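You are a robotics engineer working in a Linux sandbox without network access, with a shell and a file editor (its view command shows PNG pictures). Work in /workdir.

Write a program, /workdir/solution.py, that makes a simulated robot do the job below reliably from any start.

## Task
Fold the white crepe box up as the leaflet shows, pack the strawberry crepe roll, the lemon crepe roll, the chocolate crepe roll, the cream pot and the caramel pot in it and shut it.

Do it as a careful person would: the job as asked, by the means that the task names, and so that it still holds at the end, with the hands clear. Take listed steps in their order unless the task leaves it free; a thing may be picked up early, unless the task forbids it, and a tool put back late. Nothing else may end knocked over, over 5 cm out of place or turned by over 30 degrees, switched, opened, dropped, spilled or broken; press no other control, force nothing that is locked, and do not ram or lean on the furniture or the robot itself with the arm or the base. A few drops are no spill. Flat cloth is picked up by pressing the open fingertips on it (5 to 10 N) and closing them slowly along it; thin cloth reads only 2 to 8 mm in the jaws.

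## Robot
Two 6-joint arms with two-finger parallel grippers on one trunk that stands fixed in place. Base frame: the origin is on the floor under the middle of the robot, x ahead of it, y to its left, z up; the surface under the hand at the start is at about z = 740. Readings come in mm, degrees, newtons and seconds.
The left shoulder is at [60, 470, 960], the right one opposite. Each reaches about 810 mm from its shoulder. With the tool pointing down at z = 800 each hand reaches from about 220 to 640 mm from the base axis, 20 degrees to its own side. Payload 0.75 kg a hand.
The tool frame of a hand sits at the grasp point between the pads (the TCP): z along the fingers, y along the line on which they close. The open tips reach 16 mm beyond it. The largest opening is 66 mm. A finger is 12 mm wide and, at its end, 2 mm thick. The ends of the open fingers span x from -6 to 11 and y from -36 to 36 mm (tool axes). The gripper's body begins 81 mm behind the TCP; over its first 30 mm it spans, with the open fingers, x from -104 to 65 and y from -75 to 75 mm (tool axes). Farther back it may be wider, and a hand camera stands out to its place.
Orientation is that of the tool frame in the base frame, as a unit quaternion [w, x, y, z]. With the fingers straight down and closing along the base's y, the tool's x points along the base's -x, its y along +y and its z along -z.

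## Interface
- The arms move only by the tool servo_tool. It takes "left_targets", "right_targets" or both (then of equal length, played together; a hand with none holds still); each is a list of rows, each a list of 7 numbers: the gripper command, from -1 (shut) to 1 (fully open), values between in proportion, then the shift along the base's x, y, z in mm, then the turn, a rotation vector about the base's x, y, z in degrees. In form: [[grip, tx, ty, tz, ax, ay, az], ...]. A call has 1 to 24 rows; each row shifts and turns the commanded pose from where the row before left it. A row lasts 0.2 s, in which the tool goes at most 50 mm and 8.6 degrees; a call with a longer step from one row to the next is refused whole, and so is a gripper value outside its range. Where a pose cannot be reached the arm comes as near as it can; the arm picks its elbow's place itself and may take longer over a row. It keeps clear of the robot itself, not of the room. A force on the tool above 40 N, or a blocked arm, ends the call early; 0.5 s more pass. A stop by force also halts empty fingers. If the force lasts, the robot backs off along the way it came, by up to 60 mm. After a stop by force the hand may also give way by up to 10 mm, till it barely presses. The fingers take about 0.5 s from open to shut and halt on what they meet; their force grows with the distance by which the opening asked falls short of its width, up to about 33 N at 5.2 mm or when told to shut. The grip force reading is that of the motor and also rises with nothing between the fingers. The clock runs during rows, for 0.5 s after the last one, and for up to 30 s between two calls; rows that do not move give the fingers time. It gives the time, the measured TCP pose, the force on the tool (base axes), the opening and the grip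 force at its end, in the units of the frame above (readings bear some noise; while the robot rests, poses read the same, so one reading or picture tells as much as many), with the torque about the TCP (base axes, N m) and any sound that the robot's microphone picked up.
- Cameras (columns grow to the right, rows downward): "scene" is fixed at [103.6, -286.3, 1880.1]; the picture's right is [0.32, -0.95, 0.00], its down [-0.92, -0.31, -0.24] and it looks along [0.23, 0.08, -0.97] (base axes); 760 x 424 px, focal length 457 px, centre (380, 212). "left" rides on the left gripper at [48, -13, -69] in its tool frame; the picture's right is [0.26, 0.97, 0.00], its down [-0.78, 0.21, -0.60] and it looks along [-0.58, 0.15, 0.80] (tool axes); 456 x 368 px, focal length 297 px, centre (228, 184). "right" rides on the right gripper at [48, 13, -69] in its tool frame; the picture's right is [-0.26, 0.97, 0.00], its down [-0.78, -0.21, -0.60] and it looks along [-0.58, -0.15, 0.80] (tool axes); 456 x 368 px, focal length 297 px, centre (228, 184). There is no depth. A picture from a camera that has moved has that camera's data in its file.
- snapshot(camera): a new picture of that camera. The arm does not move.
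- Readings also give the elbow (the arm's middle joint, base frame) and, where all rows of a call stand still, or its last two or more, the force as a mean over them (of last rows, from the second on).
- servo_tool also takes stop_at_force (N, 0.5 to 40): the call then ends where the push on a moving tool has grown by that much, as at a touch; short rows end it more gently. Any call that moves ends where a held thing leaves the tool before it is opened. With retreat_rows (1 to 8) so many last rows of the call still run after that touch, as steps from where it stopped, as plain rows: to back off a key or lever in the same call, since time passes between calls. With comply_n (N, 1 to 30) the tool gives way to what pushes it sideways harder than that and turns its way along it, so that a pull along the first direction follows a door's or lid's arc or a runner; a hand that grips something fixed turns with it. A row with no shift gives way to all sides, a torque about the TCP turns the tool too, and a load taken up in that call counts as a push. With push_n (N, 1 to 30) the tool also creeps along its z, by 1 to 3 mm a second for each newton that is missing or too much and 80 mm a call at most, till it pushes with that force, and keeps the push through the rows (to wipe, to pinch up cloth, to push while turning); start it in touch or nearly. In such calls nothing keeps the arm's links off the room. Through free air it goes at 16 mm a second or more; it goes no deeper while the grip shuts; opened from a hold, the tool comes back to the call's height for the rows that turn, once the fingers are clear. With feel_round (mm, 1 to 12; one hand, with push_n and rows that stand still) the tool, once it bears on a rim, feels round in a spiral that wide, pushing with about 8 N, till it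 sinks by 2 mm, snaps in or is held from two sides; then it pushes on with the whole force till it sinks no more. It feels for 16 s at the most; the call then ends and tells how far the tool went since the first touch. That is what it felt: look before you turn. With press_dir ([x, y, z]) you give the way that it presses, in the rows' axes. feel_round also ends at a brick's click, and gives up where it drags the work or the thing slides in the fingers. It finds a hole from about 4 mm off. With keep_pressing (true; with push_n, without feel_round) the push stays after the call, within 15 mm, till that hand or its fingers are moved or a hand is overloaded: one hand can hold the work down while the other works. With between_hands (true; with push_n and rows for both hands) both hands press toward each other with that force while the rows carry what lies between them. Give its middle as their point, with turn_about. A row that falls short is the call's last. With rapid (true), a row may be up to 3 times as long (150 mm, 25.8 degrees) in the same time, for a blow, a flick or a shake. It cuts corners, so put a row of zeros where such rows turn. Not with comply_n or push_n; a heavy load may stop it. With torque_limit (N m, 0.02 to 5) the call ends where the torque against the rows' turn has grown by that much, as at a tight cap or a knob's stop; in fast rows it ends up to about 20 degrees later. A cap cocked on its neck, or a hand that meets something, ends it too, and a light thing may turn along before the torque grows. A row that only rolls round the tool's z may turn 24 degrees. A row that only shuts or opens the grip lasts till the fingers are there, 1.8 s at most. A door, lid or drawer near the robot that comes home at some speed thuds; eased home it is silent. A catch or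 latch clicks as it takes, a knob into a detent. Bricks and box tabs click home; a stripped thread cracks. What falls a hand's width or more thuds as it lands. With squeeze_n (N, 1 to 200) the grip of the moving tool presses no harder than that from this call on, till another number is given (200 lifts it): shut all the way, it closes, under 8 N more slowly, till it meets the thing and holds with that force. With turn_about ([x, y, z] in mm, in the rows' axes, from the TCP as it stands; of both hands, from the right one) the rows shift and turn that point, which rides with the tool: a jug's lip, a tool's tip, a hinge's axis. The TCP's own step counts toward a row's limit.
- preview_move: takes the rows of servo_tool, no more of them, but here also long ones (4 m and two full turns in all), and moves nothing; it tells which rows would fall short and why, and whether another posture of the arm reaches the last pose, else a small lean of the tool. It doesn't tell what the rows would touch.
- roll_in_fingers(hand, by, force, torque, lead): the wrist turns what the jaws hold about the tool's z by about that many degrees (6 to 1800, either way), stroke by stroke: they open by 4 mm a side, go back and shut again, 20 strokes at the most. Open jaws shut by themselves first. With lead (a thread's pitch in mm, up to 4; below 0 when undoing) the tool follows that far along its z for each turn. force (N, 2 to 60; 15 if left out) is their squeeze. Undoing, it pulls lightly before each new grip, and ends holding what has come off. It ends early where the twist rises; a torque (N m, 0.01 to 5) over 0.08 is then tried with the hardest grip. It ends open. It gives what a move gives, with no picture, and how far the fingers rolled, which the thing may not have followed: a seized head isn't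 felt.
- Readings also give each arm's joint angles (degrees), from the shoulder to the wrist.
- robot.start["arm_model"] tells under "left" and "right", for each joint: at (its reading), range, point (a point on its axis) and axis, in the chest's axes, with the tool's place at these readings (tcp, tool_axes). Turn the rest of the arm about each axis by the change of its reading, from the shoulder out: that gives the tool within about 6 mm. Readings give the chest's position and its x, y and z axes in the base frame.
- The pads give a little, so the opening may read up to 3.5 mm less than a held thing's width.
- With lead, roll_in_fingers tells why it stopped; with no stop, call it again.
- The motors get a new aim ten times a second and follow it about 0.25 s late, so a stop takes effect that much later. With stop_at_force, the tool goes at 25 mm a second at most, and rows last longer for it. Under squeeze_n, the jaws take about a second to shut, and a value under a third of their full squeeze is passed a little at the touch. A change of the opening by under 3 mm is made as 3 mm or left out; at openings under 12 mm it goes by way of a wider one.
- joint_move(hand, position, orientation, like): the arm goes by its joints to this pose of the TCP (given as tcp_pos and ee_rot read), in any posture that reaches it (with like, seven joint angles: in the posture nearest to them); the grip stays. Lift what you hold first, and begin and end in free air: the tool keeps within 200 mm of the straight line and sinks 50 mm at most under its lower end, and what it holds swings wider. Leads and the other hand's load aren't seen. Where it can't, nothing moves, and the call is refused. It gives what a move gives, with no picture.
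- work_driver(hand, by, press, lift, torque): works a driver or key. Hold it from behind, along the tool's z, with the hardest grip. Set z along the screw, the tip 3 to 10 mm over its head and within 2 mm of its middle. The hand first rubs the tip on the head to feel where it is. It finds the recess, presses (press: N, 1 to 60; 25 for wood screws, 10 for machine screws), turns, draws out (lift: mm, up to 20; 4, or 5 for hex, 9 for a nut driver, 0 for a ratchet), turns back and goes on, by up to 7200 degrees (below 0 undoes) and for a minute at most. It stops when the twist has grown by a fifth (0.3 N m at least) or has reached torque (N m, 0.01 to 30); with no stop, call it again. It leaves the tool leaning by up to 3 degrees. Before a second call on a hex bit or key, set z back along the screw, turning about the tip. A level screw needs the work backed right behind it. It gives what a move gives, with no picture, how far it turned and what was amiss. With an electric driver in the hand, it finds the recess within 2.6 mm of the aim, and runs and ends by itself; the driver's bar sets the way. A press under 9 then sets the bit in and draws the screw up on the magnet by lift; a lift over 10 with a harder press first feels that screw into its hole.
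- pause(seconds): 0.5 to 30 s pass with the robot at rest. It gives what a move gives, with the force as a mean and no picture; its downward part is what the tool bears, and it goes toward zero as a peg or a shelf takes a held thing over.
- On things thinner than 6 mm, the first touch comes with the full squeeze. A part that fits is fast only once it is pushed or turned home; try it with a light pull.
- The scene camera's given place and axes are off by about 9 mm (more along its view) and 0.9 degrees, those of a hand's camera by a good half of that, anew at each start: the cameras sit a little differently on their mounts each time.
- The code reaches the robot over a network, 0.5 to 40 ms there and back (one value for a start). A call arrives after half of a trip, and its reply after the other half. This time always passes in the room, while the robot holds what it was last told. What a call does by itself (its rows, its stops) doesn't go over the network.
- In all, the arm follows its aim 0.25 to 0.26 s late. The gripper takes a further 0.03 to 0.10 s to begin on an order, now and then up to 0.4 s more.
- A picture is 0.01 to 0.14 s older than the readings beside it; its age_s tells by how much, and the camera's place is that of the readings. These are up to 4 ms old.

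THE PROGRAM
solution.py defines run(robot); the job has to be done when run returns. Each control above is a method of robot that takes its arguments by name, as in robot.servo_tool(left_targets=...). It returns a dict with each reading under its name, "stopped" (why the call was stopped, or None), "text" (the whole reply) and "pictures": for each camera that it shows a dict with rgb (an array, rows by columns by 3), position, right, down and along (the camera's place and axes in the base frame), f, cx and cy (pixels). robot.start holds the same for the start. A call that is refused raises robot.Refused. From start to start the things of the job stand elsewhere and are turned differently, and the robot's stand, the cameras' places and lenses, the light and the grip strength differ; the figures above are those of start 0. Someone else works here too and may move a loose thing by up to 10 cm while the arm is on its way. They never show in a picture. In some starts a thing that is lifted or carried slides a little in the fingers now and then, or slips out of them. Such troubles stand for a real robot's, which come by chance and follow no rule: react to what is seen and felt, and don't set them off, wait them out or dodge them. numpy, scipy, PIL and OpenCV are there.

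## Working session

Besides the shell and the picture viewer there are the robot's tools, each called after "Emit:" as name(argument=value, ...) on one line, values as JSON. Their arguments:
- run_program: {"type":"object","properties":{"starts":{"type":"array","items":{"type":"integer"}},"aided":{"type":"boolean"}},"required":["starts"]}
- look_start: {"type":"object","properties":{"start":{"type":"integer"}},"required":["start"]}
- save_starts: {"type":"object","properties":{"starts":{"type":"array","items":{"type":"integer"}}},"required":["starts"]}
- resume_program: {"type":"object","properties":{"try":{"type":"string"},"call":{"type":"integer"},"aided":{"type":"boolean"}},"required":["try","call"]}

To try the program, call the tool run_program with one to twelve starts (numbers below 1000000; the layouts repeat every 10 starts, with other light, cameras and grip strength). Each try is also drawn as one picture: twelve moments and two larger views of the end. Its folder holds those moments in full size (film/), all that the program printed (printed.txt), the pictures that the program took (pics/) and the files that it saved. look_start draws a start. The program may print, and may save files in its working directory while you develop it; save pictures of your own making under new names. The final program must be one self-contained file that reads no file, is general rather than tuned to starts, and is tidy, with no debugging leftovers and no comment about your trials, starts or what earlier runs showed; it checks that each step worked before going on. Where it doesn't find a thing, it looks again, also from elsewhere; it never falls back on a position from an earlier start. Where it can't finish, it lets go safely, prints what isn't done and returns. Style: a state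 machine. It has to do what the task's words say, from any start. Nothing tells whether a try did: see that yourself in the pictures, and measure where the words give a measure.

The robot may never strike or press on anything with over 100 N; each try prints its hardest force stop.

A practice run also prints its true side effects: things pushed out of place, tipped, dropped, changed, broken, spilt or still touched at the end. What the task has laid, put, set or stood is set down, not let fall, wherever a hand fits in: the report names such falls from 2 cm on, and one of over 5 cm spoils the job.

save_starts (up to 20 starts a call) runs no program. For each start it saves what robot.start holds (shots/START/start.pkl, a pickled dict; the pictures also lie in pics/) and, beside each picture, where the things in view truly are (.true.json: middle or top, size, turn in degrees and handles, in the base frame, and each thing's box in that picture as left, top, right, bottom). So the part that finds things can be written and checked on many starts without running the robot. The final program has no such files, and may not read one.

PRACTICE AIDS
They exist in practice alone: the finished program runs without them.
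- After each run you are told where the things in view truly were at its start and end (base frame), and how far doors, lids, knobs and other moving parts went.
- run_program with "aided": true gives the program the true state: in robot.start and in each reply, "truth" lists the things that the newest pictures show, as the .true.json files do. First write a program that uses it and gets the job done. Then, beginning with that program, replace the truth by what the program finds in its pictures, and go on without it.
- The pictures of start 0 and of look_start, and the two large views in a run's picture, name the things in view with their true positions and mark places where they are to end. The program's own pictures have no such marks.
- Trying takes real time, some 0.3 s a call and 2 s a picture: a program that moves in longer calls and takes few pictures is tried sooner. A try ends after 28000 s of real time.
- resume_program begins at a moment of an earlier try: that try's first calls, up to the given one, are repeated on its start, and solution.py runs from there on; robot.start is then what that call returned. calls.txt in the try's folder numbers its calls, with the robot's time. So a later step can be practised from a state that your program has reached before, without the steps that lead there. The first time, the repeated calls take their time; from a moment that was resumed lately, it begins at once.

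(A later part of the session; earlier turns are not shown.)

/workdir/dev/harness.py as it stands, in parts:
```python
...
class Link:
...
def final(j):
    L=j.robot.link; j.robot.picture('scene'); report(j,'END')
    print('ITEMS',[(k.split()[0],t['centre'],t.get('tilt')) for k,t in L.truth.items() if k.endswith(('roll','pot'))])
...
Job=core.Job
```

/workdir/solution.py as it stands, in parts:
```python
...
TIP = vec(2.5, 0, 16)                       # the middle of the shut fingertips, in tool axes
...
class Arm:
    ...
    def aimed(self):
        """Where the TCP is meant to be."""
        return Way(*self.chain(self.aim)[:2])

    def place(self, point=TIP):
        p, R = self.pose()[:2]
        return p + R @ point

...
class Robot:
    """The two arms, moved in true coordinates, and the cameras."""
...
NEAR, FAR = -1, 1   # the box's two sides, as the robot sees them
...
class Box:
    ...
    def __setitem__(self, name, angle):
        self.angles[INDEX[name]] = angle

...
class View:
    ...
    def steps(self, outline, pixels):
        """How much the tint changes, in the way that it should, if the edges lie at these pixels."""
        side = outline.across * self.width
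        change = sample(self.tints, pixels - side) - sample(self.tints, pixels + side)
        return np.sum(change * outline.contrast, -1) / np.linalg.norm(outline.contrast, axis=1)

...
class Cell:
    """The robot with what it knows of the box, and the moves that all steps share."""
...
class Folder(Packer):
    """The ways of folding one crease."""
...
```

View /workdir/tmp/sh.png

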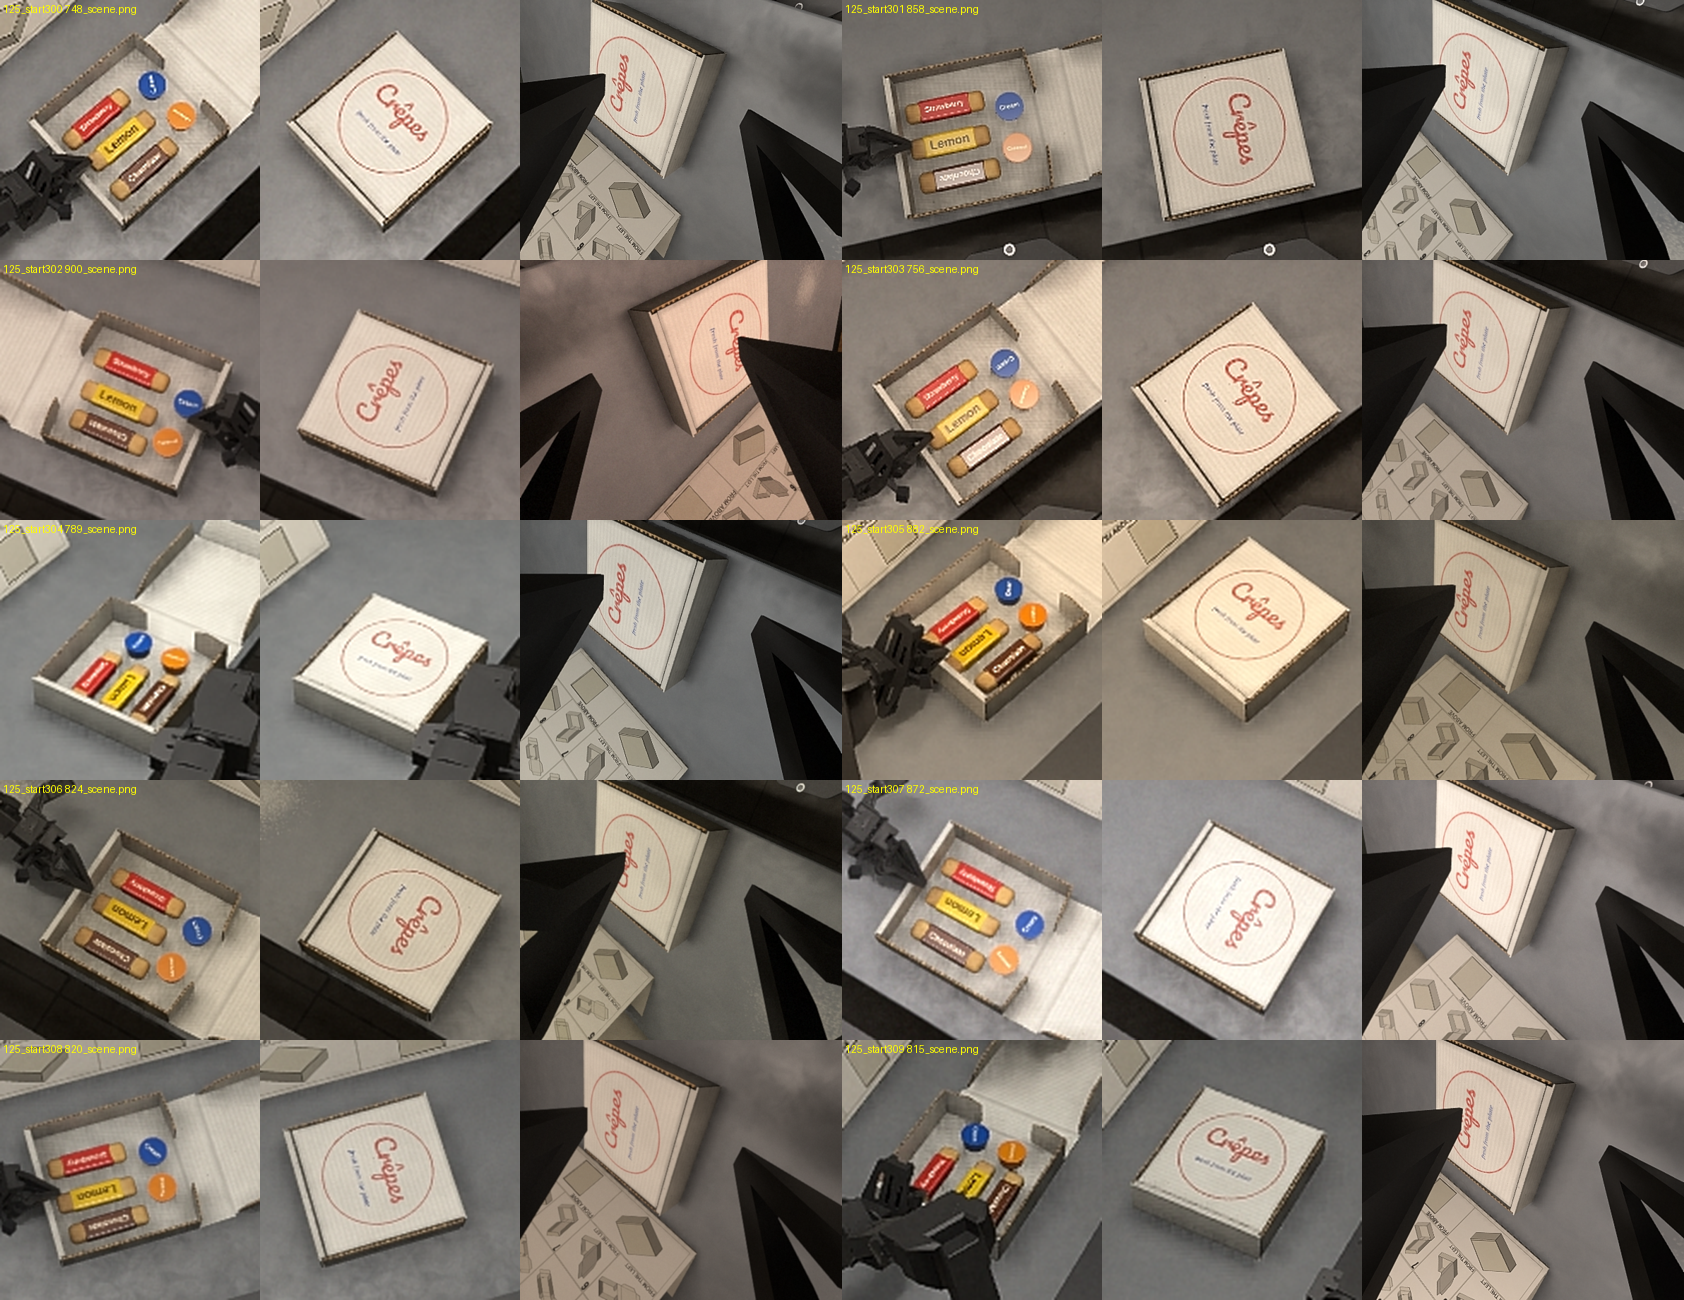

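```bash
cd /workdir && cat src/f_pack.py
```

```text
# ----------------------------------------------------------------------------------- packing

PAD = TIP - vec(0, 0, 6)        # the point between the pads that is brought to an item's middle
SKEWS = (0, -15, 15, -30, 30)   # how far askew a roll may be taken when it is only moved aside
WORK_POSES = {'far': (365, 140), 'near': (405, 125), 'front': (365, 7), 'lid': (400, -9)}

Grasp = namedtuple('Grasp', 'cost arm heading along across')
Grasp.__doc__ = """A way to hold an item: the hand's turn from the item's length, and its leans."""


def grasp_way(grasp, item, place, yaw):
    axes = turn(EZ * (yaw + grasp.heading)) @ turn(EY * grasp.along) @ turn(EX * grasp.across) @ DOWN
    return way(place + EZ * abs(grasp.across) / 4, axes, PAD, min(OPEN, item.width + 24))


def viewpoint(target):
    """The Way from which the hand's camera has a good view of what it is about to take."""
    return Way(target.p + target.R @ vec(40, 0, -105), target.R, OPEN)


def way_in(target):
    """The Ways by which the hand comes to an item."""
    above = viewpoint(target)
    return [drawn_in(above), above, shifted(target, -32 * target.R[:, 2]), target]


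def way_out(target):
    """The Ways by which the hand leaves an item."""
    above = shifted(viewpoint(target), 20 * EZ)
    return [shifted(target, 70 * EZ), above, drawn_in(above)]


class Packer(Cell):
    """Finding, carrying and packing the rolls and pots."""

    def __init__(self, link):
        super().__init__(link)
        self.items = make_items()
        self.slots = {}
        self.chart = self.bare = self.overhead = self.clutter = None

    def draw(self, view, middle, half, step):
        return Chart(view, self.greys[view.arm], middle, half, step)

    def sight(self, arm, item, middle, half=150, least=.42):
        """Look for an item round a place with a hand's camera."""
        chart = self.draw(self.view(arm), middle, (half, half), 2)
        return chart.find(item, least) or chart.find(item.glaring(), least, (), 25)

    def recall(self, item):
        """Where an item was last seen from near by: the box's walls or the robot may hide it from the scene camera."""
        if item.berth:
            return self.box.at(*item.berth[:2], CARD + 12), self.box.pose[5] + item.berth[2]
        return item.seen

    def glance(self, item, x, y, least):
        """Look for an item round a spot on the table, from above it."""
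        arm, other = self.robot.arms if y > 0 else self.robot.arms[::-1]
        above = vec(np.clip(x - 110, 240, 450), y + (40 + 15 * self.setbacks) * arm.side, TABLE + 220)
        self.park(other)
        self.robot.swing({arm: Way(above, leaning(arm, 0, 10 + 4 * self.setbacks, EY), OPEN)})
        return self.sight(arm, item, vec(min(x, 530), y, TABLE + 12), 260, least)

    def seek(self, item):
        """Look for an item with the hands' cameras, from over the box and from all along the table."""
        spots = [self.box.pose[:2], *product((350, 540), (0, -240, -480)), *product((350, 540), (240, 480))]
        if item.place is not None:
            spots.sort(key=lambda spot: norm(spot - item.place[:2]))
        for spot in spots:
            hint = self.glance(item, *spot, .25)
            item.seen = hint and self.glance(item, *hint[0][:2], .55)
            if item.seen:
                self.park()
                return item.seen
        raise Trouble(f'the {item.name} is not to be seen')

    def take_stock(self):
        """Find the box, the items, the bare table and what else stands on it."""
        self.park()
        self.overhead = self.look()
        chart = self.draw(self.overhead, vec(490, 0, TABLE + 12), (300, 720), 3)
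        for item in self.items:
            known = self.recall(item)
            found = chart.find(item, .7 if known else .5, item.absent)
            if found and not (known and norm(found[0] - known[0]) < 20):
                item.seen, item.berth, known = None, None, found
            item.place, item.yaw = known or self.seek(item)
            self.book(item)
        self.chart = self.draw(self.overhead, vec(540, 0, TABLE), (360, 720), 3)
        self.bare = self.chart.bare(np.array([(x, y, 0) for x in range(340, 560, 30) for y in range(-480, 481, 30)]))
        points = self.chart.points
        known = self.bare | (points[..., 0] < CLEAR_X + 60) | (off_blank(points, [self.box.pose]) < 20)
        for item in self.items:
            known |= self.off_item(points, item) < 25
        known = cv2.morphologyEx(known.astype(np.uint8), cv2.MORPH_CLOSE, np.ones((9, 9)))
        self.clutter = np.clip(1 - cv2.distanceTransform(known, cv2.DIST_L2, 3) * chart.step / 25, 0, 1)

    @staticmethod
    def off_item(points, item):
        gaps = points[..., None, :2] - item.spine(item.place, item.yaw)[:, :2]
        return np.linalg.norm(gaps, axis=-1).min(-1) - item.width / 2

    def work_pose(self, name):
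        return vec(*WORK_POSES[name], TABLE + CARD / 2, 0, 0, 0)

    def sweep(self, names):
        """The poses that the box passes on its way to these work poses."""
        stops = [self.box.pose] + [self.work_pose(name) for name in names]
        return [a + (b - a) * t for a, b in zip(stops, stops[1:]) for t in np.linspace(0, 1, 5)]

    def off_walls(self, points):
        """How far inside the box's walls these points are, at the least."""
        local = (points - self.box.pose[:3]) @ self.box.axes + 1.5 * EY
        return 98 - np.abs(local[:, :2]).max()

    def in_box(self, item):
        return self.box['front'] > 80 and self.off_walls(item.spine(item.place, item.yaw)) > item.width / 2 - 6

    def book(self, item):
        """Note where in the box an item lies, if it does."""
        local = (item.place - self.box.pose[:3]) @ self.box.axes
        item.berth = (*local[:2], item.yaw - self.box.pose[5]) if self.in_box(item) else None

    def obstacles(self, item):
        """Points on the tops of the box and of the other items."""
        points = [shift + np.linspace(a, b, 14) @ R.T for name, (shift, R) in self.box.frames().items()
                  for a, b in zip(PANELS[name].outline, np.roll(PANELS[name].outline, 1, 0))]
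        ring = np.array([(cos(angle), sin(angle), 0) for angle in range(0, 360, 30)])
        for other in self.items:
            if other is not item:
                points += [point + 9 * EZ + ring * (other.width / 2 - 2) for point in other.spine(other.place, other.yaw)]
        points = np.vstack(points)
        return points[points[:, 2] > TABLE + 8]

    def crowding(self, arm, target, obstacles):
        """How near the hand comes to other things at a Way: 0 if they are far, infinite if it can't go there."""
        q = arm.reach(target)
        if q is None:
            return np.inf
        parts = arm.solids(q, target.grip)[:-2]
        gap = min(solid.distance((obstacles - origin) @ axes).min() for solid, origin, axes in parts)
        corners = np.vstack([origin + solid.corners @ axes.T for solid, origin, axes in parts[:len(BODY)]])
        if gap < 2 or corners[:, 2].min() < TABLE + 15:
            return np.inf
        behind = self.overhead.ground(self.overhead.project(corners), TABLE)
        exposed = (corners[:, 2] < TABLE + 220) & (corners[:, 0] > CLEAR_X + 50)
        strain = max(0, 38 - q[2]) / 10 + max(0, 22 - q[4]) / 5 + (q[5] / 170) ** 2
        return max(0, 10 - gap) / 4 + strain + .7 * np.sum(self.chart.at(self.clutter, behind) * exposed)

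    def grasps(self, item, skews, obstacles):
        """The ways to take an item where it lies, best first."""
        headings = [(heading, 0) for heading in range(0, 360, 20)] if item.round else [
            (flip + skew, skew) for flip in (0, 180) for skew in skews]
        found = []
        for arm in self.robot.arms:
            for (heading, skew), along, across in product(headings, range(-40, 41, 10), (0,) if item.round else (0, -10, 10)):
                grasp = Grasp((along / 25) ** 2 + (across / 10) ** 2 + (skew / 15) ** 2, arm, heading, along, across)
                target = grasp_way(grasp, item, item.place, item.yaw)
                if all(arm.reach(pose) is not None for pose in way_in(target)):
                    found.append(grasp._replace(cost=grasp.cost + self.crowding(arm, target, obstacles)))
        return sorted((grasp for grasp in found if grasp.cost < np.inf), key=lambda grasp: grasp.cost)

    @staticmethod
    def route(start, end, obstacles):
        """Ways from one to the other that keep a held item just clear of what is below it."""
        bends = np.array([start.p, drawn_in(start).p, drawn_in(end).p, end.p])
        marks = np.r_[0, np.cumsum(np.linalg.norm(np.diff(bends, axis=0), axis=1) + 1e-3)]
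        swing, path = turn_vector(end.R @ start.R.T), []
        for t in np.linspace(0, 1, int(marks[-1] / 40) + 3):
            p = vec(*(np.interp(t * marks[-1], marks, column) for column in bends.T))
            below = obstacles[np.linalg.norm(obstacles[:, :2] - p[:2], axis=1) < 140, 2]
            p[2] = start.p[2] + below.max(initial=TABLE + 8) + 12 - TABLE
            path.append(Way(p, turn(swing * t) @ start.R))
        return path

    def plan(self, item, goals, skews=(0,)):
        """The best grasp, and the turn of the hand's heading, for bringing an item to one of these (cost, place, yaw)."""
        obstacles, best = self.obstacles(item), (np.inf, None)
        for grasp in self.grasps(item, skews, obstacles)[:60]:
            start = grasp_way(grasp, item, item.place, item.yaw)
            for cost, place, yaw in goals:
                for heading in range(0, 360, 30 if item.round else 180):
                    if grasp.cost + cost >= best[0]:
                        continue
                    end = grasp_way(grasp._replace(heading=heading), item, place, yaw)._replace(grip=item.width + 10)
                    total = grasp.cost + cost + self.crowding(grasp.arm, end, obstacles)
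                    if total < best[0] and grasp.arm.follows([*way_in(start), *self.route(start, end, obstacles),
                                                              end, *way_out(end)]):
                        best = (total, (grasp, heading, place, yaw))
        return best[1]

    def approach(self, item, grasp):
        """Bring the open fingers round an item, looking at it twice on the way.  Gives whether it lay as planned."""
        robot, arm = self.robot, grasp.arm
        outside, above, _, _ = way_in(grasp_way(grasp, item, item.place, item.yaw))
        robot.swing({arm: outside})
        robot.move({arm: above})
        item.berth, item.seen = None, self.sight(arm, item, item.place)
        if not item.seen:
            item.absent.append(item.place)
        elif norm(item.seen[0] - item.place) < 25 and abs(sin(item.seen[1] - item.yaw)) < .25:
            item.place, item.yaw = item.seen[0], item.yaw + wrap(2 * (item.seen[1] - item.yaw)) / 2
            _, _, near, target = way_in(grasp_way(grasp, item, item.place, item.yaw))
            if self.crowding(arm, target, self.obstacles(item)) < np.inf:
                robot.move({arm: near})
                robot.settle(arm, within=1.2)
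                item.seen, found = None, self.sight(arm, item, item.place, 90)
                if found and norm(found[0] - item.place) < 25 and abs(sin(found[1] - item.yaw)) < .3:
                    robot.move({arm: target}, speed=7)
                    robot.settle(arm, within=1.5)
                    return True
        robot.move({arm: [above, outside]})
        return False

    def carry(self, item, grasp, heading, place, yaw):
        """Take an item to a place and set it down there, unless it turns out to lie elsewhere."""
        robot, arm = self.robot, grasp.arm
        if not self.approach(item, grasp):
            return
        robot.set_grip(arm, 0, 6, squeeze_n=item.squeeze)
        self.note(arm, [], 'held %s' % item.name)
        obstacles, held = self.obstacles(item), arm.opening
        if abs(held - item.width) > 9:
            raise Trouble(f'the fingers have missed the {item.name}')
        end = grasp_way(grasp._replace(heading=heading), item, place + 1.5 * EZ, yaw)._replace(grip=None)
        path = self.route(arm.aimed(), end, obstacles)
        self.load = (arm, arm.aimed().p[2])
        robot.move({arm: path[0]}, speed=10, holding=True)
        robot.move({arm: path[1:]}, speed=20, holding=True)
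        if arm.opening < held - 6:
            raise Slipped(f'the {item.name} has left the fingers')
        robot.move({arm: shifted(end, 26 * EZ)}, speed=12, holding=True)
        robot.settle(arm, within=1.2)
        robot.move({arm: end}, speed=6, holding=True)
        robot.set_grip(arm, held + 11, 3, squeeze_n=200)
        self.load = None
        self.note(arm, [], 'set down')
        *rising, outside = way_out(end)
        robot.move({arm: rising}, speed=18)
        item.absent, item.seen = [], self.sight(arm, item, place)
        item.place, item.yaw = item.seen or (place, yaw)
        if item.seen:
            self.book(item)
        robot.move({arm: outside})

    def set_aside(self, item, poses):
        """Move an item to a bare spot within easy reach, out of the way of the box at these poses."""
        room = cv2.distanceTransform(self.bare.astype(np.uint8), cv2.DIST_L2, 3) * self.chart.step
        goals = {arm.side: [] for arm in self.robot.arms}
        for x, y, yaw in product(range(300, 661, 20), range(-640, 641, 20), (0,) if item.round else (0, 30, 60, 90, 120, 150)):
            place, side = vec(x, y, TABLE + 12), 1 if y > 0 else -1
            spine = item.spine(place, yaw)
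            free = self.chart.at(room, spine).min() - item.width / 2
            if free > 6:
                free = min(free, off_blank(spine, poses).min() - item.width / 2 - 28)
            if free > 6:
                far = max(0, norm(place[:2] - vec(60, 470 * side)) - 480) + max(0, x - 500)
                goals[side].append((norm(place - item.place) / 200 + far / 25 + max(0, 22 - free) / 6, place, yaw))
        ranked = [sorted(own, key=lambda goal: goal[0]) for own in goals.values()]
        plan = self.plan(item, [goal for own in ranked for goal in own[:20] + own[20:140:6]], SKEWS)
        if not plan:
            item.absent.append(item.place)
            raise Trouble(f'there is no way to move the {item.name}')
        self.carry(item, *plan)

    def clear_way(self, names):
        """Move aside what lies where the box is to be worked on."""
        for _ in range(3 * len(self.items)):
            self.take_stock()
            poses = self.sweep(names)
            room = {item: off_blank(item.spine(item.place, item.yaw), poses[1:]).min() - item.width / 2
                    for item in self.items if not self.in_box(item)}
            if min(room.values(), default=np.inf) > 20:
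                return
            self.set_aside(min(room, key=room.get), poses)
        raise Trouble('the table round the box does not get clear')

    def shift_box(self, name, within=14):
        """Have the box at one of its work poses, with a clear table round it."""
        goal, within = self.work_pose(name), max(9, within - 6 * self.setbacks)
        for _ in range(4):
            if norm(self.box.pose[:2] - goal[:2]) < within and abs(self.box.pose[5]) < min(within / 3, 4):
                return
            self.clear_way([name])
            self.drag(goal, any(map(self.in_box, self.items)))
        raise Trouble('the box does not slide into place')

    def slot(self, item):
        """Places for an item in the box, as (cost, place, yaw): the rolls side by side, the pots in a row at their ends."""
        if not self.slots:
            side = np.sign(sum(other.place[1] for other in self.items if other.round)) or 1
            rows = [(x, -28 * side) for x in (50, 0, -50)] + [(x, 64 * side) for x in (31, -31)]
            self.slots = dict(zip(self.items, rows))
        packed, goals = [other for other in self.items if self.in_box(other)], []
        middle, axes = self.box.at(0, -1.5, CARD + 12), self.box.axes
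        for x, y, yaw in product(range(-70, 71, 5), range(-70, 71, 5), (90,) if item.round else (90, 0)):
            place, yaw = middle + axes @ vec(x, y, 0), self.box.pose[5] + yaw
            spine = item.spine(place, yaw)
            free = min([self.off_walls(spine)] + [self.off_item(spine, other).min() for other in packed]) - item.width / 2
            if free > 3:
                goals.append((norm(vec(x, y) - self.slots[item]) / 25 + max(0, 9 - free) / 4 + abs(cos(yaw)), place, yaw))
        return sorted(goals, key=lambda goal: goal[0])[:6]

    def pack(self, item):
        """Bring an item into the box, or first to a place from which that is much easier."""
        plan = self.plan(item, self.slot(item))
        if plan and (plan[0].cost < 6 or plan[0].cost < self.grasps(item, SKEWS, self.obstacles(item))[0].cost + 4):
            self.carry(item, *plan)
        else:
            self.set_aside(item, [self.box.pose])
```

```bash
cd /workdir && cat src/e_goods.py src/h_lid.py; head -30 src/a_base.py; cat dev/dry.py | head -60
```

```text
# ------------------------------------------------------------------------------------- goods

TALL = 21.0         # the height of rolls and pots


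class Item:
    """A roll or a pot: its size, its colour (ranges of hue, saturation and value) and where it lies."""

    def __init__(self, name, length, width, hues, saturations, values=(.25, 9)):
        self.name, self.length, self.width = name, length, width
        self.colour = (hues, saturations, values)
        self.round = length == width
        self.squeeze = 3.5 if self.round else 2.0       # the rolls dent easily
        self.place, self.yaw = None, 0.0
        self.seen = None        # its place and yaw as a hand's camera last showed them
        self.berth = None       # its x, y and yaw in the box's axes, once it is packed
        self.absent = []        # places where a hand's camera has shown that it is not

    def glaring(self):
        """The same item as it looks where it mirrors the light."""
        (low, high), (least, most), values = self.colour
        return Item(self.name, self.length, self.width, (low - 5, high), (min(least, .33), most), values)

    def spine(self, place, yaw):
        """Points along its middle; it reaches half its width from them."""
        reach = (self.length - self.width) / 2
        return place + np.linspace(-reach, reach, 5)[:, None] * vec(cos(yaw), sin(yaw), 0)

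    def template(self, yaw, step, smear):
        """Weights that answer, on a chart, to its body, to the ring round it and to its ends."""
        ticks = np.arange(-(count := int((self.length / 2 + 16 + norm(smear)) / step)), count + 1) * step
        points = np.dstack(np.meshgrid(ticks, ticks, indexing='ij'))
        along, across = (np.array([(points + smear * t) @ axis for t in np.linspace(-1, 1, 5)])
                         for axis in (vec(cos(yaw), sin(yaw)), vec(-sin(yaw), cos(yaw))))
        beyond = np.maximum(np.abs(along) - (self.length - self.width) / 2, 0)
        outside = np.hypot(beyond, across).min(0) - self.width / 2 - 2
        body = np.clip(-outside / 8, 0, 1)
        ring = np.clip(1 - np.abs(outside - 7) / 7, 0, 1)
        ends = body * (np.abs(along[2]) > self.length / 2 - 22)
        return [(weights / weights.sum()).astype(np.float32) for weights in (body, ring, ends)]


def make_items():
    return [Item('strawberry crepe roll', 120, 32, (-15, 14), (.25, 1)),
            Item('lemon crepe roll', 120, 32, (41, 60), (.4, 1)),
            Item('chocolate crepe roll', 120, 32, (12, 29), (.12, .95), (.12, 1.7)),
            Item('cream pot', 43, 43, (205, 245), (.14, 1)),
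            Item('caramel pot', 43, 43, (23, 35), (.64, 1), (.55, 9))]


PASTRY = ((27, 42), (.28, .74), (.45, 9))       # the colour of a roll's bare ends


class Chart:
    """A picture redrawn as a map of a level plane, its colours taken relative to the table's grey."""

    def __init__(self, view, grey, middle, half, step):
        self.step = step
        x, y = np.meshgrid(*(np.arange(-size, size + 1, step) for size in half), indexing='ij')
        self.points = middle + np.dstack([x, y, np.zeros_like(x)])
        self.seen = view.sees(self.points)
        self.smear = (middle - view.eye)[:2] / (view.eye - middle)[2] * TALL * .3      # seen aslant, a thing covers more ground
        rgb = cv2.GaussianBlur((view.rgb / grey).astype(np.float32), (0, 0), 1.5 if view.arm else .5)
        self.hsv = cv2.cvtColor(sample(rgb, view.project(self.points)), cv2.COLOR_RGB2HSV)
        self.hsv[..., 0] = (self.hsv[..., 0] + 60) % 360 - 60

    def coloured(self, colour):
        low, high = np.transpose(colour)
        return np.all((self.hsv >= low) & (self.hsv <= high), -1) & self.seen

    def at(self, image, points):
        """The values, at these points, of an image that is laid out like the chart."""
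        return sample(image.astype(np.float32), ((points - self.points[0, 0]) / self.step)[None, :, 1::-1])[0]

    def find(self, item, least, absent=(), within=np.inf):
        """Where the item lies, as (place, yaw), or None if it isn't within that distance of the chart's middle."""
        own = self.coloured(item.colour)
        near = np.linalg.norm(self.points - self.points.mean((0, 1)), axis=2) < within
        for place in absent:
            own &= np.linalg.norm(self.points - place, axis=2) > 45
        bare = own if item.round else self.coloured(PASTRY)
        whole = cv2.morphologyEx((own | bare).astype(np.float32), cv2.MORPH_CLOSE, np.ones((int(12 / self.step) | 1,) * 2))
        whole += .3 * ~self.seen

        def best(yaw):
            body, ring, ends = item.template(yaw, self.step, self.smear)
            scores = cv2.filter2D(whole, -1, body - ring) * near
            for image, weights in ((own, body), (bare, ends)):
                scores *= np.minimum(cv2.filter2D(image.astype(np.float32), -1, weights, borderType=cv2.BORDER_CONSTANT) / .3, 1)
            return scores.max(), yaw, np.unravel_index(scores.argmax(), scores.shape)

        score, yaw, cell = max(map(best, [0] if item.round else range(0, 180, 12)))
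        if not item.round:
            score, yaw, cell = max(map(best, range(yaw - 8, yaw + 9, 2)))
        self.score = score  # dev
        return (self.points[cell].copy(), float(yaw)) if score > least else None

    def bare(self, seeds):
        """Where bare table is: the smooth grey stretches that these points lie on."""
        smooth = cv2.GaussianBlur(np.log(self.hsv[..., 2] + .15), (0, 0), 1.2)
        rough = np.hypot(cv2.Sobel(smooth, cv2.CV_32F, 1, 0), cv2.Sobel(smooth, cv2.CV_32F, 0, 1)) / 8 / self.step
        plain = (rough < .0065) & (self.hsv[..., 1] < .14) & (self.hsv[..., 2] > .42) & (self.hsv[..., 2] < 1.7) & self.seen
        plain = cv2.morphologyEx(plain.astype(np.uint8), cv2.MORPH_OPEN, np.ones((7, 7)))
        labels = cv2.connectedComponents(plain)[1]
        cells = np.round((seeds - self.points[0, 0])[:, :2] / self.step).astype(int).clip(0, np.array(plain.shape) - 1)
        return np.isin(labels, labels[tuple(cells.T)]) & (labels > 0)
# --------------------------------------------------------------------------------------- lid

LID_HINGE, LID_LENGTH = -159.8, 202.8
SHUT = {'back': 88, 'lid': 93, 'flap': 86}
LID_STATES = [{'back': back, 'lid': lid} for back in (*range(4, 85, 5), 88) for lid in range(2, 96, 7) if abs(back - lid) < 40]


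def share(total, lever):
    """How the back wall's and the lid's creases share a bend, under a push this far up the lid."""
    lids = np.linspace(0, 90, 181)
    backs = np.minimum(90, (1 + 53.3 * cos(lids) / lever) * (lids + 21.4) - 21.4)
    backs = np.minimum(backs, 2.5 * lids)
    lid = np.interp(total, backs + lids, lids)
    return {'back': total - lid, 'lid': lid}


class Closer(Folder):
    """Raising and shutting the lid."""

    def lid_bend(self):
        """How far the lid has come round from lying flat; 180 is shut."""
        return self.box['back'] + self.box['lid']

    def hold_rim(self):
        """Pin the box down by the top of its front wall, with the left hand out of the lid's way."""
        arm, at = self.left, partial(self.over_rim, self.left, 0)
        self.robot.swing({arm: at(50, 60)})
        self.look(arm)
        self.robot.move({arm: [at(0, 25), at(0, 12)]}, speed=15)
        self.robot.settle(arm)
        miss = self.bear_down(arm, at(0, -2), most=26)
        self.note(arm, [], 'rim')
        if abs(miss) > 10:
            raise Trouble('the finger has missed the front wall')

    def lift_lid(self, total=74):
        """Take the lid up by a wing, so that it stays clear of the table."""
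        robot, arm, wing = self.robot, self.right, ('wing', NEAR)

        def at(angle, back=0.0, grip=None):
            box = self.box.folded(share(angle, 135))
            hinge, ahead = box.hinge(wing), box.hinge('lid').out
            axes = tool_axes(-hinge.out * cos(35) - ahead * sin(35), -hinge.up)
            return way(hinge.origin + ahead * 35 + hinge.out * 24 - axes[:, 2] * back, axes, grip=grip)

        start = self.lid_bend()
        robot.swing({arm: at(start, 80, 40)})
        self.look(arm)
        robot.move({arm: at(start, 0, 40)}, speed=15)
        robot.settle(arm)
        robot.move({arm: at(start, grip=0)}, hold=5, squeeze_n=8)
        self.note(arm, LID, 'gripped')
        self.unsure = [[{'back': back, 'lid': lid} for back in range(0, 25, 3) for lid in range(0, 19, 3)]]
        for a, b in ((start, 30), (30, 55), (55, total)):
            robot.move({arm: [at(angle) for angle in np.linspace(a, b, 7)[1:]]}, holding=True)
            self.note(arm, LID, 'lifted %d' % b)
        kept = {name: lasting(bend) for name, bend in share(total, 135).items()}
        rest = sum(kept.values())
        robot.move({arm: [at(angle) for angle in np.linspace(total, rest, 12)[1:]]}, holding=True)
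        robot.move({arm: at(rest, grip=40)}, hold=1, squeeze_n=200)
        robot.move({arm: at(rest, 80)})
        self.box = self.box.folded(kept)
        self.note(arm, LID, 'let go')

    def push_lid(self, total=150):
        """Push the lid over from behind, low down so that the back wall leads and the wings go in."""
        robot, arm = self.robot, self.right
        start = self.lid_bend()

        def at(angle, off=0.0):
            lever = np.interp(angle, (50, 65, 80, 95), (188, 135, 90, 60))
            box = self.box.folded(share(angle, lever) if angle > start else {})
            axes = box.axes @ leaning(arm, 0, np.interp(angle, (90, 150), (55, 40)), EY)
            return way(box.point('lid', -20, LID_HINGE - lever, -CARD / 2 - 1 - off), axes, grip=0)

        under = at(start, 18)
        outside = shifted(under, 20 * EZ - 70 * self.box.axes[:, 1])
        robot.swing({arm: shifted(outside, 110 * EZ)})
        robot.move({arm: [outside, under]}, speed=18)
        robot.settle(arm)
        self.note(arm, LID, 'under')
        self.unsure = [LID_STATES]
        for a, b in ((start + 5, max(start + 10, 95)), (max(start + 10, 95), 135), (135, total)):
            robot.move({arm: [at(angle) for angle in np.linspace(a, b, 9)]}, speed=12)
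            self.note(arm, LID, 'pushed %d' % b)
        self.box['back'], self.box['lid'] = 90, total - 90

    def brace_back(self):
        """Stand one right fingertip on the table, with the other behind the top of the back wall."""
        robot, arm, box = self.robot, self.right, self.box
        axes = box.axes @ leaning(arm, 0, 45, EY)
        at = lambda off, height: way(box.at(-20, -113.5 - off, 45 + height), axes, finger_tip(1, 62), 62)
        if self.at_rest(arm):
            robot.swing({arm: at(60, 110)})
        now = arm.aimed()
        robot.move({arm: [shifted(now, -45 * now.R[:, 2]), at(30, 60), at(16, 9)]}, speed=18)
        robot.settle(arm)
        robot.move({arm: [at(15, 3), at(1, 2)]}, speed=3)
        self.note(arm, LID, 'behind')
        self.bear_down(arm, at(0, 0), most=24)
        self.note(arm, LID, 'braced')

    def tuck_flap(self):
        """With one left finger on the lid and one on its flap, steer the flap in behind the front wall."""
        robot, arm = self.robot, self.left
        ahead = self.box.axes[:, 1]

        def at(total, flap, radius, height=0.0, push=ZERO):
            box = self.box.folded({'back': 87, 'lid': total - 87, 'flap': flap})
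            top = box.point('lid', 0, LID_HINGE - 175, -CARD / 2)
            face = box.point('flap', 0, LID_HINGE - LID_LENGTH - radius, -CARD / 2)
            closing, opening = unit(face - top), norm(face - top)
            return way(top + EZ * height, tool_axes(-EZ + closing * closing[2], closing), finger_tip(-1, opening), opening, push)

        start = np.clip(self.box['flap'], 42, 60) - 12
        self.unsure = [LID_STATES, between('flap', 10, 88)]
        over, now = shifted(at(163, start, 34, 110), 40 * ahead), arm.aimed()
        if self.at_rest(arm):
            robot.swing({arm: over})
        else:
            robot.move({arm: [shifted(now, 10 * EZ), shifted(now, 70 * ahead + 40 * EZ), over]})
        robot.move({arm: at(163, start, 34, 75)})
        robot.settle(arm)
        self.note(arm, LID, 'over')
        robot.move({arm: at(163, start, 34)}, speed=10)
        self.note(arm, LID, 'on')
        self.brace_back()
        for a, b in ((start, 80), (80, 116)):
            robot.move({arm: [at(163, flap, np.interp(flap, (start, 116), (34, 28)), push=-ahead * max(0, flap - 60) / 14)
                              for flap in np.linspace(a, b, 7)[1:]]}, speed=4, spin=3)
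            self.note(arm, LID, 'flap %d' % b)
        robot.move({arm: [at(total, 114, 28, push=-3.5 * ahead) for total in np.linspace(163, 171.5, 5)[1:]]}, speed=5)
        self.note(arm, LID, 'down')
        robot.move({arm: [at(171.5, flap, 28) for flap in np.linspace(114, 45, 8)[1:]]}, speed=5)
        self.note(arm, LID, 'released')
        robot.move({arm: [at(total, 25, 30, push=-4 * EZ) for total in (173, 176, 178)]}, speed=5)
        self.note(arm, LID, 'pressed')
        robot.move({arm: at(180, 25, 30, push=-8 * EZ)}, speed=2.5, hold=2)
        self.note(arm, LID, 'home')
        self.rise(arm, self.right, by=50)
        self.note(arm, LID, 'off')


LID = ['back', 'lid', 'flap', ('wing', NEAR), ('wing', FAR)]  # dev
"""Fold a roll-end box up from its flat blank, pack it and shut it, with two arms.

Lengths are in mm, angles in degrees and forces in N.  The program works in a frame in which the
blank's lid lies to the robot's right; if it lies to the left, readings and orders are mirrored.
"""
import re
from collections import Counter, namedtuple
from contextlib import suppress
from copy import copy
from functools import partial
from itertools import product

import cv2
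import numpy as np
from scipy import ndimage
from scipy.spatial import ConvexHull
from scipy.spatial.transform import Rotation

TABLE = 740.0
EX, EY, EZ = np.eye(3)
ZERO = np.zeros(3)


class Trouble(Exception):
    """A step did not go as planned."""


class Slipped(Trouble):
    """What the fingers held has left them."""

import sys; sys.path.insert(0,'/workdir/dev')
from core import *
import core
class Dry(Robot):
    def __init__(s,link):
        s.mirrored=False; s.left,s.right=s.arms=Arm('left'),Arm('right'); s.clicks=0; s.time=0; s.gap=(999,0); s.q3=999; s.hook=None; s.watch=False
        for a in s.arms:
            a.read=a.aim=a.reach(Way(vec(250,600*a.side,1020),turn(34*a.side*EZ)@DOWN)); a.order=a.chain(a.aim)[:2]; a.rest=a.aimed()
    def play(s,steps,holding=False,**o):
        n=max(map(len,steps.values())); s.time+=n*.2+.5*(n//24+1)
        for i in range(n):
            for a,p in steps.items():
                q,g,push=p[min(i,len(p)-1)]
                if np.abs(q-a.aim).max()>40: print('  JUMP',a.name,(q-a.aim).round(),sys._getframe(2).f_code.co_name)
                a.read=a.aim=q; a.grip=g; a.opening=max(g,3) if not 40<g<49 else g+5; a.push=push; s.q3=min(s.q3,q[2])
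            if s.watch and (i%3==0 or i==n-1) and norm(s.left.pose().p-s.right.pose().p)<300:
                s.gap=min(s.gap,(round(gap(s.left.solids(),s.right.solids())),sys._getframe(2).f_code.co_name))
    def wait(s,t): s.time+=t; s.clicks+=1
    def settle(s,*a,**k): s.time+=.7
core.Robot=Dry
LAST=[None]; _j=Arm.joints
def _joints(s,p,R): LAST[0]=_j(s,p,R); return LAST[0]
Arm.joints=_joints
Cell.variant=None
Folder.variant=lambda s,low:(5,12,16,5)
Cell.look=lambda s,*a: None
def job(x,y,yaw,angles):
    j=Job(None); j.box=Box(x,y,yaw).folded(angles); return j
def trial(label,pose,angles,f,within=14,watch=True):
    bad=[]; x,y=WORK_POSES[pose]; info=''; q3=999
    for k,(dx,dy,yaw) in enumerate([(0,0,0)]+[(within*cos(a),within*sin(a),s*min(4,within/3)) for a in range(0,360,45) for s in (-1,1)]):
        j=job(x+dx,y+dy,yaw,angles); j.robot.watch=watch and k==0
        try: f(j)
        except Trouble as e: bad.append('(%d,%d,%d)'%(dx,dy,yaw)); why=str(e)+str(LAST[0] if LAST[0] is None else LAST[0].round())
        if k==0: info='t=%.0f gap %s q3 %.0f'%(j.robot.time,j.robot.gap,j.robot.q3)
    print(label,info,'FAIL '+' '.join(bad)+' '+why if bad else '')
S=lambda a,**k:{**{('side',s):a for s in(NEAR,FAR)},**k}
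E=lambda a:{(n,s):a for n in('front ear','back ear') for s in(NEAR,FAR)}
UP={**S(88),**E(85),'front':90,'rim':81,'inner':98}
W={**UP,('wing',NEAR):92,('wing',FAR):92,'flap':66}
if __name__=='__main__':
    trial('sF pinch','far',{},lambda j:j.pinch(j.left,('side',FAR),-72))
    trial('sF pinch2','far',{('side',FAR):21},lambda j:j.pinch(j.left,('side',FAR),-72),22)
    trial('sF crease','far',{('side',FAR):34},lambda j:j.crease(j.left,('side',FAR),-72,141,20),22)
    trial('sN pinch','near',{},lambda j:j.pinch(j.left,('side',NEAR),72))
    trial('sN crease','near',{('side',NEAR):34},lambda j:j.crease(j.left,('side',NEAR),72,142,20),22)
    trial('inner pinch','near',S(84),lambda j:j.pinch(j.left,'inner',-18))
    trial('inner crease','near',S(84,inner=30),lambda j:j.crease(j.left,'inner',-18,140,2),22)
    for sd in (NEAR,FAR): trial('ears %d'%sd,'front',S(78,inner=70),lambda j:j.fold_ears(sd))
    def front(j): h=j.hold_base(); j.roll_front(h); j.fork(h); j.seat_tabs(0); j.park()
    def hooked(j): h=j.hold_base(); j.fork(h); j.seat_tabs(0); j.park()
    trial('hooked','front',{**S(88),**E(86),**HOOKED},hooked,14)
    trial('drag','front',{},lambda j:j.drag(j.work_pose('far'),False),40)
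    trial('drag2','front',UP,lambda j:j.drag(j.work_pose('lid'),False),20)
    trial('front','front',{**S(84,inner=70,front=36),**E(84)},front,20)
    for n,al in ((('wing',NEAR),-30),(('wing',FAR),20),('flap',0)):
        trial(f'{n} pinch','lid',UP,lambda j:j.pinch(j.right,n,al),22)
        trial(f'{n} hem','lid',{**UP,n:35},lambda j:j.hem(j.right,n,al,125 if n=='flap' else 170),22)
    trial('lift','lid',W,lambda j:(j.hold_rim(),j.lift_lid()),22)
    trial('shut','lid',{**W,'back':10,'lid':6},lambda j:(j.hold_rim(),j.push_lid(),j.tuck_flap(),j.park()),22)
```

```bash
cd /workdir && cat > tmp/dragx.py <<'P'
import sys; sys.path.insert(0,'/workdir/dev')
from harness import *
import harness
_s=core.Job.step
def step(self,state):
    if state=='near_side' or self.box['side',FAR]>5: return 'done'
    return _s(self,state)
core.Job.step=step
_drag=core.Cell.drag; _play=core.Robot.play; ON=[None]
def drag(self,*a):
    ON[0]=self
    try: return _drag(self,*a)
    finally: ON[0]=None
def play(self,steps,*a,**k):
    try: return _play(self,steps,*a,**k)
    finally:
        if ON[0]:
            for arm in self.arms: print('   play',self.link.n,len(list(steps.values())[0]),arm.name[0],arm.place(),'aim',arm.aimed().p+arm.aimed().R@TIP,'F',arm.force,'q',arm.read.round(),'push',arm.push)
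core.Cell.drag=drag; core.Robot.play=play
core.Folder.pinch=lambda self,*a: self.box.__setitem__(('side',FAR),10)
@experiment
def run(robot):
    j=Job(Link(robot)); j.run(); final(j)
P
cp tmp/dragx.py solution.py
```

```text
(no output)
```

Emit:
run_program(starts=[305,308], aided=true)

```text
start 305: the program ran to its end; ended at 233 s after 141 calls; force stops 0; side effects: none; picture: runs/126_start305/film.png
truly, at the start (base frame, mm): white crepe box middle [403.0, 8.0, 741.0], turned 158.0 degrees; strawberry crepe roll middle [324.0, 419.0, 750.0], turned 125.0 degrees; white crepe box inside top [402.0, 6.0, 743.0], turned 158.0 degrees; lemon crepe roll middle [626.0, 372.0, 750.0], turned 5.0 degrees; chocolate crepe roll middle [392.0, -511.0, 750.0], turned 166.0 degrees; cream pot middle [566.0, -303.0, 750.0], turned -111.0 degrees; caramel pot middle [695.0, -282.0, 750.0], turned -39.0 degrees; white crepe box back wall middle [353.0, -116.0, 741.0], turned to -0.0 degrees (shut 90.0, open 0.0); white crepe box lid middle [305.0, -234.0, 741.0], turned to 0.0 degrees (shut 90.0, open 0.0); white crepe box right front ear middle [333.0, 179.0, 741.0], turned to -0.0 degrees (shut 90.0, open 0.0); white crepe box left back ear middle [472.0, -163.0, 741.0], turned to 0.0 degrees (shut 90.0, open 0.0); white crepe box left lid wing middle [413.0, -282.0, 741.0], turned to 0.0 degrees (shut 90.0, open 0.0); white crepe box right side middle [284.0, 56.0, 741.0], turned to 0.0 degrees (shut 90.0, open 0.0); white crepe box front wall middle [452.0, 132.0, 741.0], turned to -0.0 degrees (shut 90.0, open 0.0); white crepe box wall top middle [463.0, 159.0, 741.0], turned to -0.0 degrees (shut 90.0, open 0.0); white crepe box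 inner wall middle [474.0, 187.0, 741.0], turned to 0.0 degrees (shut 90.0, open 0.0)
truly, at the end (base frame, mm): white crepe box middle [378.0, 133.0, 741.0], turned 177.0 degrees; strawberry crepe roll middle [569.0, 556.0, 750.0], turned 29.0 degrees; white crepe box inside top [377.0, 131.0, 743.0], turned 177.0 degrees; lemon crepe roll middle [509.0, 455.0, 750.0], turned 29.0 degrees; chocolate crepe roll middle [392.0, -511.0, 750.0], turned 166.0 degrees; cream pot middle [379.0, -582.0, 750.0], turned 116.0 degrees; caramel pot middle [695.0, -282.0, 750.0], turned -39.0 degrees; white crepe box lid middle [365.0, -128.0, 741.0], turned to 0.0 degrees (shut 90.0, open 0.0); white crepe box front wall middle [384.0, 266.0, 742.0], turned to 0.0 degrees (shut 90.0, open 0.0); white crepe box left lid wing middle [483.0, -137.0, 742.0], turned to 0.3 degrees (shut 90.0, open 0.0); white crepe box wall top middle [386.0, 296.0, 742.0], turned to -0.0 degrees (shut 90.0, open 0.0); white crepe box lid flap middle [359.0, -251.0, 742.0], turned to 0.2 degrees (shut 90.0, open 0.0); white crepe box right lid wing middle [247.0, -126.0, 742.0], turned to 0.2 degrees (shut 90.0, open 0.0); white crepe box left side middle [506.0, 127.0, 742.0], turned to 0.1 degrees (shut 90.0, open 0.0); white crepe box back wall middle [371.0, 0.0, 741.0], turned to -0.0 degrees (shut 90.0, open 0.0); white crepe box right side middle [250.0, 139.0, 742.0], turned to 0.1 degrees (shut 90.0, open 0.0)
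truly, parts that move: white crepe box back wall turns from 90 (shut) to 0 (open) degrees: -0 at the start, -0 to -0 on the way, -0 at the end; white crepe box lid turns from 90 (shut) to 0 (open) degrees: 0 at the start, 0 to 0 on the way, 0 at the end; white crepe box right front ear turns from 90 (shut) to 0 (open) degrees: -0 at the start, -0 to -0 on the way, -0 at the end; white crepe box left back ear turns from 90 (shut) to 0 (open) degrees: 0 at the start, 0 to 0 on the way, 0 at the end; white crepe box left lid wing turns from 90 (shut) to 0 (open) degrees: 0 at the start, 0 to 0.3 on the way, 0.3 at the end; white crepe box right side turns from 90 (shut) to 0 (open) degrees: 0 at the start, 0 to 0.1 on the way, 0.1 at the end; white crepe box front wall turns from 90 (shut) to 0 (open) degrees: -0 at the start, -0 to -0 on the way, 0 at the end; white crepe box wall top turns from 90 (shut) to 0 (open) degrees: -0 at the start, -0 to -0 on the way, -0 at the end

start 308: the program ran to its end; ended at 189 s after 129 calls; force stops 0; side effects: none; picture: runs/126_start308/film.png
truly, at the start (base frame, mm): white crepe box middle [338.0, 122.0, 741.0], turned 162.0 degrees; strawberry crepe roll middle [322.0, 466.0, 750.0], turned -99.0 degrees; white crepe box inside top [338.0, 120.0, 743.0], turned 162.0 degrees; lemon crepe roll middle [511.0, 485.0, 750.0], turned 174.0 degrees; chocolate crepe roll middle [416.0, -287.0, 750.0], turned -11.0 degrees; cream pot middle [601.0, -288.0, 750.0], turned 13.0 degrees; caramel pot middle [353.0, -364.0, 750.0], turned -43.0 degrees; white crepe box left lid wing middle [368.0, -167.0, 741.0], turned to 0.0 degrees (shut 90.0, open 0.0); white crepe box lid middle [257.0, -126.0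, 741.0], turned to 0.0 degrees (shut 90.0, open 0.0); white crepe box left back ear middle [419.0, -44.0, 741.0], turned to 0.0 degrees (shut 90.0, open 0.0); white crepe box back wall middle [297.0, -5.0, 741.0], turned to -0.0 degrees (shut 90.0, open 0.0); white crepe box right side middle [217.0, 162.0, 741.0], turned to 0.0 degrees (shut 90.0, open 0.0); white crepe box front wall middle [380.0, 249.0, 741.0], turned to -0.0 degrees (shut 90.0, open 0.0); white crepe box lid flap middle [219.0, -244.0, 741.0], turned to 0.0 degrees (shut 90.0, open 0.0); white crepe box wall top middle [389.0, 277.0, 741.0], turned to -0.0 degrees (shut 90.0, open 0.0); white crepe box right front ear middle [258.0, 288.0, 741.0], turned to -0.0 degrees (shut 90.0, open 0.0)
truly, at the end (base frame, mm): white crepe box middle [368.0, 139.0, 742.0], turned 179.0 degrees; strawberry crepe roll middle [322.0, 466.0, 750.0], turned -99.0 degrees; white crepe box inside top [368.0, 137.0, 743.0], turned 179.0 degrees; lemon crepe roll middle [511.0, 485.0, 750.0], turned 174.0 degrees; chocolate crepe roll middle [419.0, -498.0, 750.0], turned 0.0 degrees; cream pot middle [447.0, -579.0, 750.0], turned 45.0 degrees; white crepe box lid middle [363.0, -122.0, 741.0], turned to 0.0 degrees (shut 90.0, open 0.0); white crepe box front wall middle [371.0, 272.0, 742.0], turned to 0.0 degrees (shut 90.0, open 0.0); white crepe box left lid wing middle [481.0, -128.0, 742.0], turned to 0.2 degrees (shut 90.0, open 0.0); white crepe box right lid wing middle [244.0, -123.0, 742.0], turned to 0.2 degrees (shut 90.0, open 0.0); white crepe box lid flap middle [360.0, -246.0, 742.0], turned to 0.3 degrees (shut 90.0, open 0.0); white crepe box back wall middle [365.0, 6.0, 742.0], turned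 to -0.1 degrees (shut 90.0, open 0.0); white crepe box wall top middle [372.0, 302.0, 742.0], turned to 0.0 degrees (shut 90.0, open 0.0); white crepe box left side middle [496.0, 136.0, 742.0], turned to 0.2 degrees (shut 90.0, open 0.0); white crepe box right side middle [240.0, 142.0, 742.0], turned to 0.1 degrees (shut 90.0, open 0.0); white crepe box inner wall middle [372.0, 331.0, 742.0], turned to -0.0 degrees (shut 90.0, open 0.0)
truly, parts that move: white crepe box left lid wing turns from 90 (shut) to 0 (open) degrees: 0 at the start, 0 to 0.2 on the way, 0.2 at the end; white crepe box lid turns from 90 (shut) to 0 (open) degrees: 0 at the start, 0 to 0 on the way, 0 at the end; white crepe box left back ear turns from 90 (shut) to 0 (open) degrees: 0 at the start, 0 to 0.2 on the way, 0.2 at the end; white crepe box back wall turns from 90 (shut) to 0 (open) degrees: -0 at the start, -0.1 to -0 on the way, -0.1 at the end; white crepe box right side turns from 90 (shut) to 0 (open) degrees: 0 at the start, 0 to 0.1 on the way, 0.1 at the end; white crepe box front wall turns from 90 (shut) to 0 (open) degrees: -0 at the start, -0 to -0 on the way, 0 at the end; white crepe box lid flap turns from 90 (shut) to 0 (open) degrees: 0 at the start, 0 to 0.3 on the way, 0.3 at the end; white crepe box wall top turns from 90 (shut) to 0 (open) degrees: -0 at the start, -0 to -0 on the way, 0 at the end
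```

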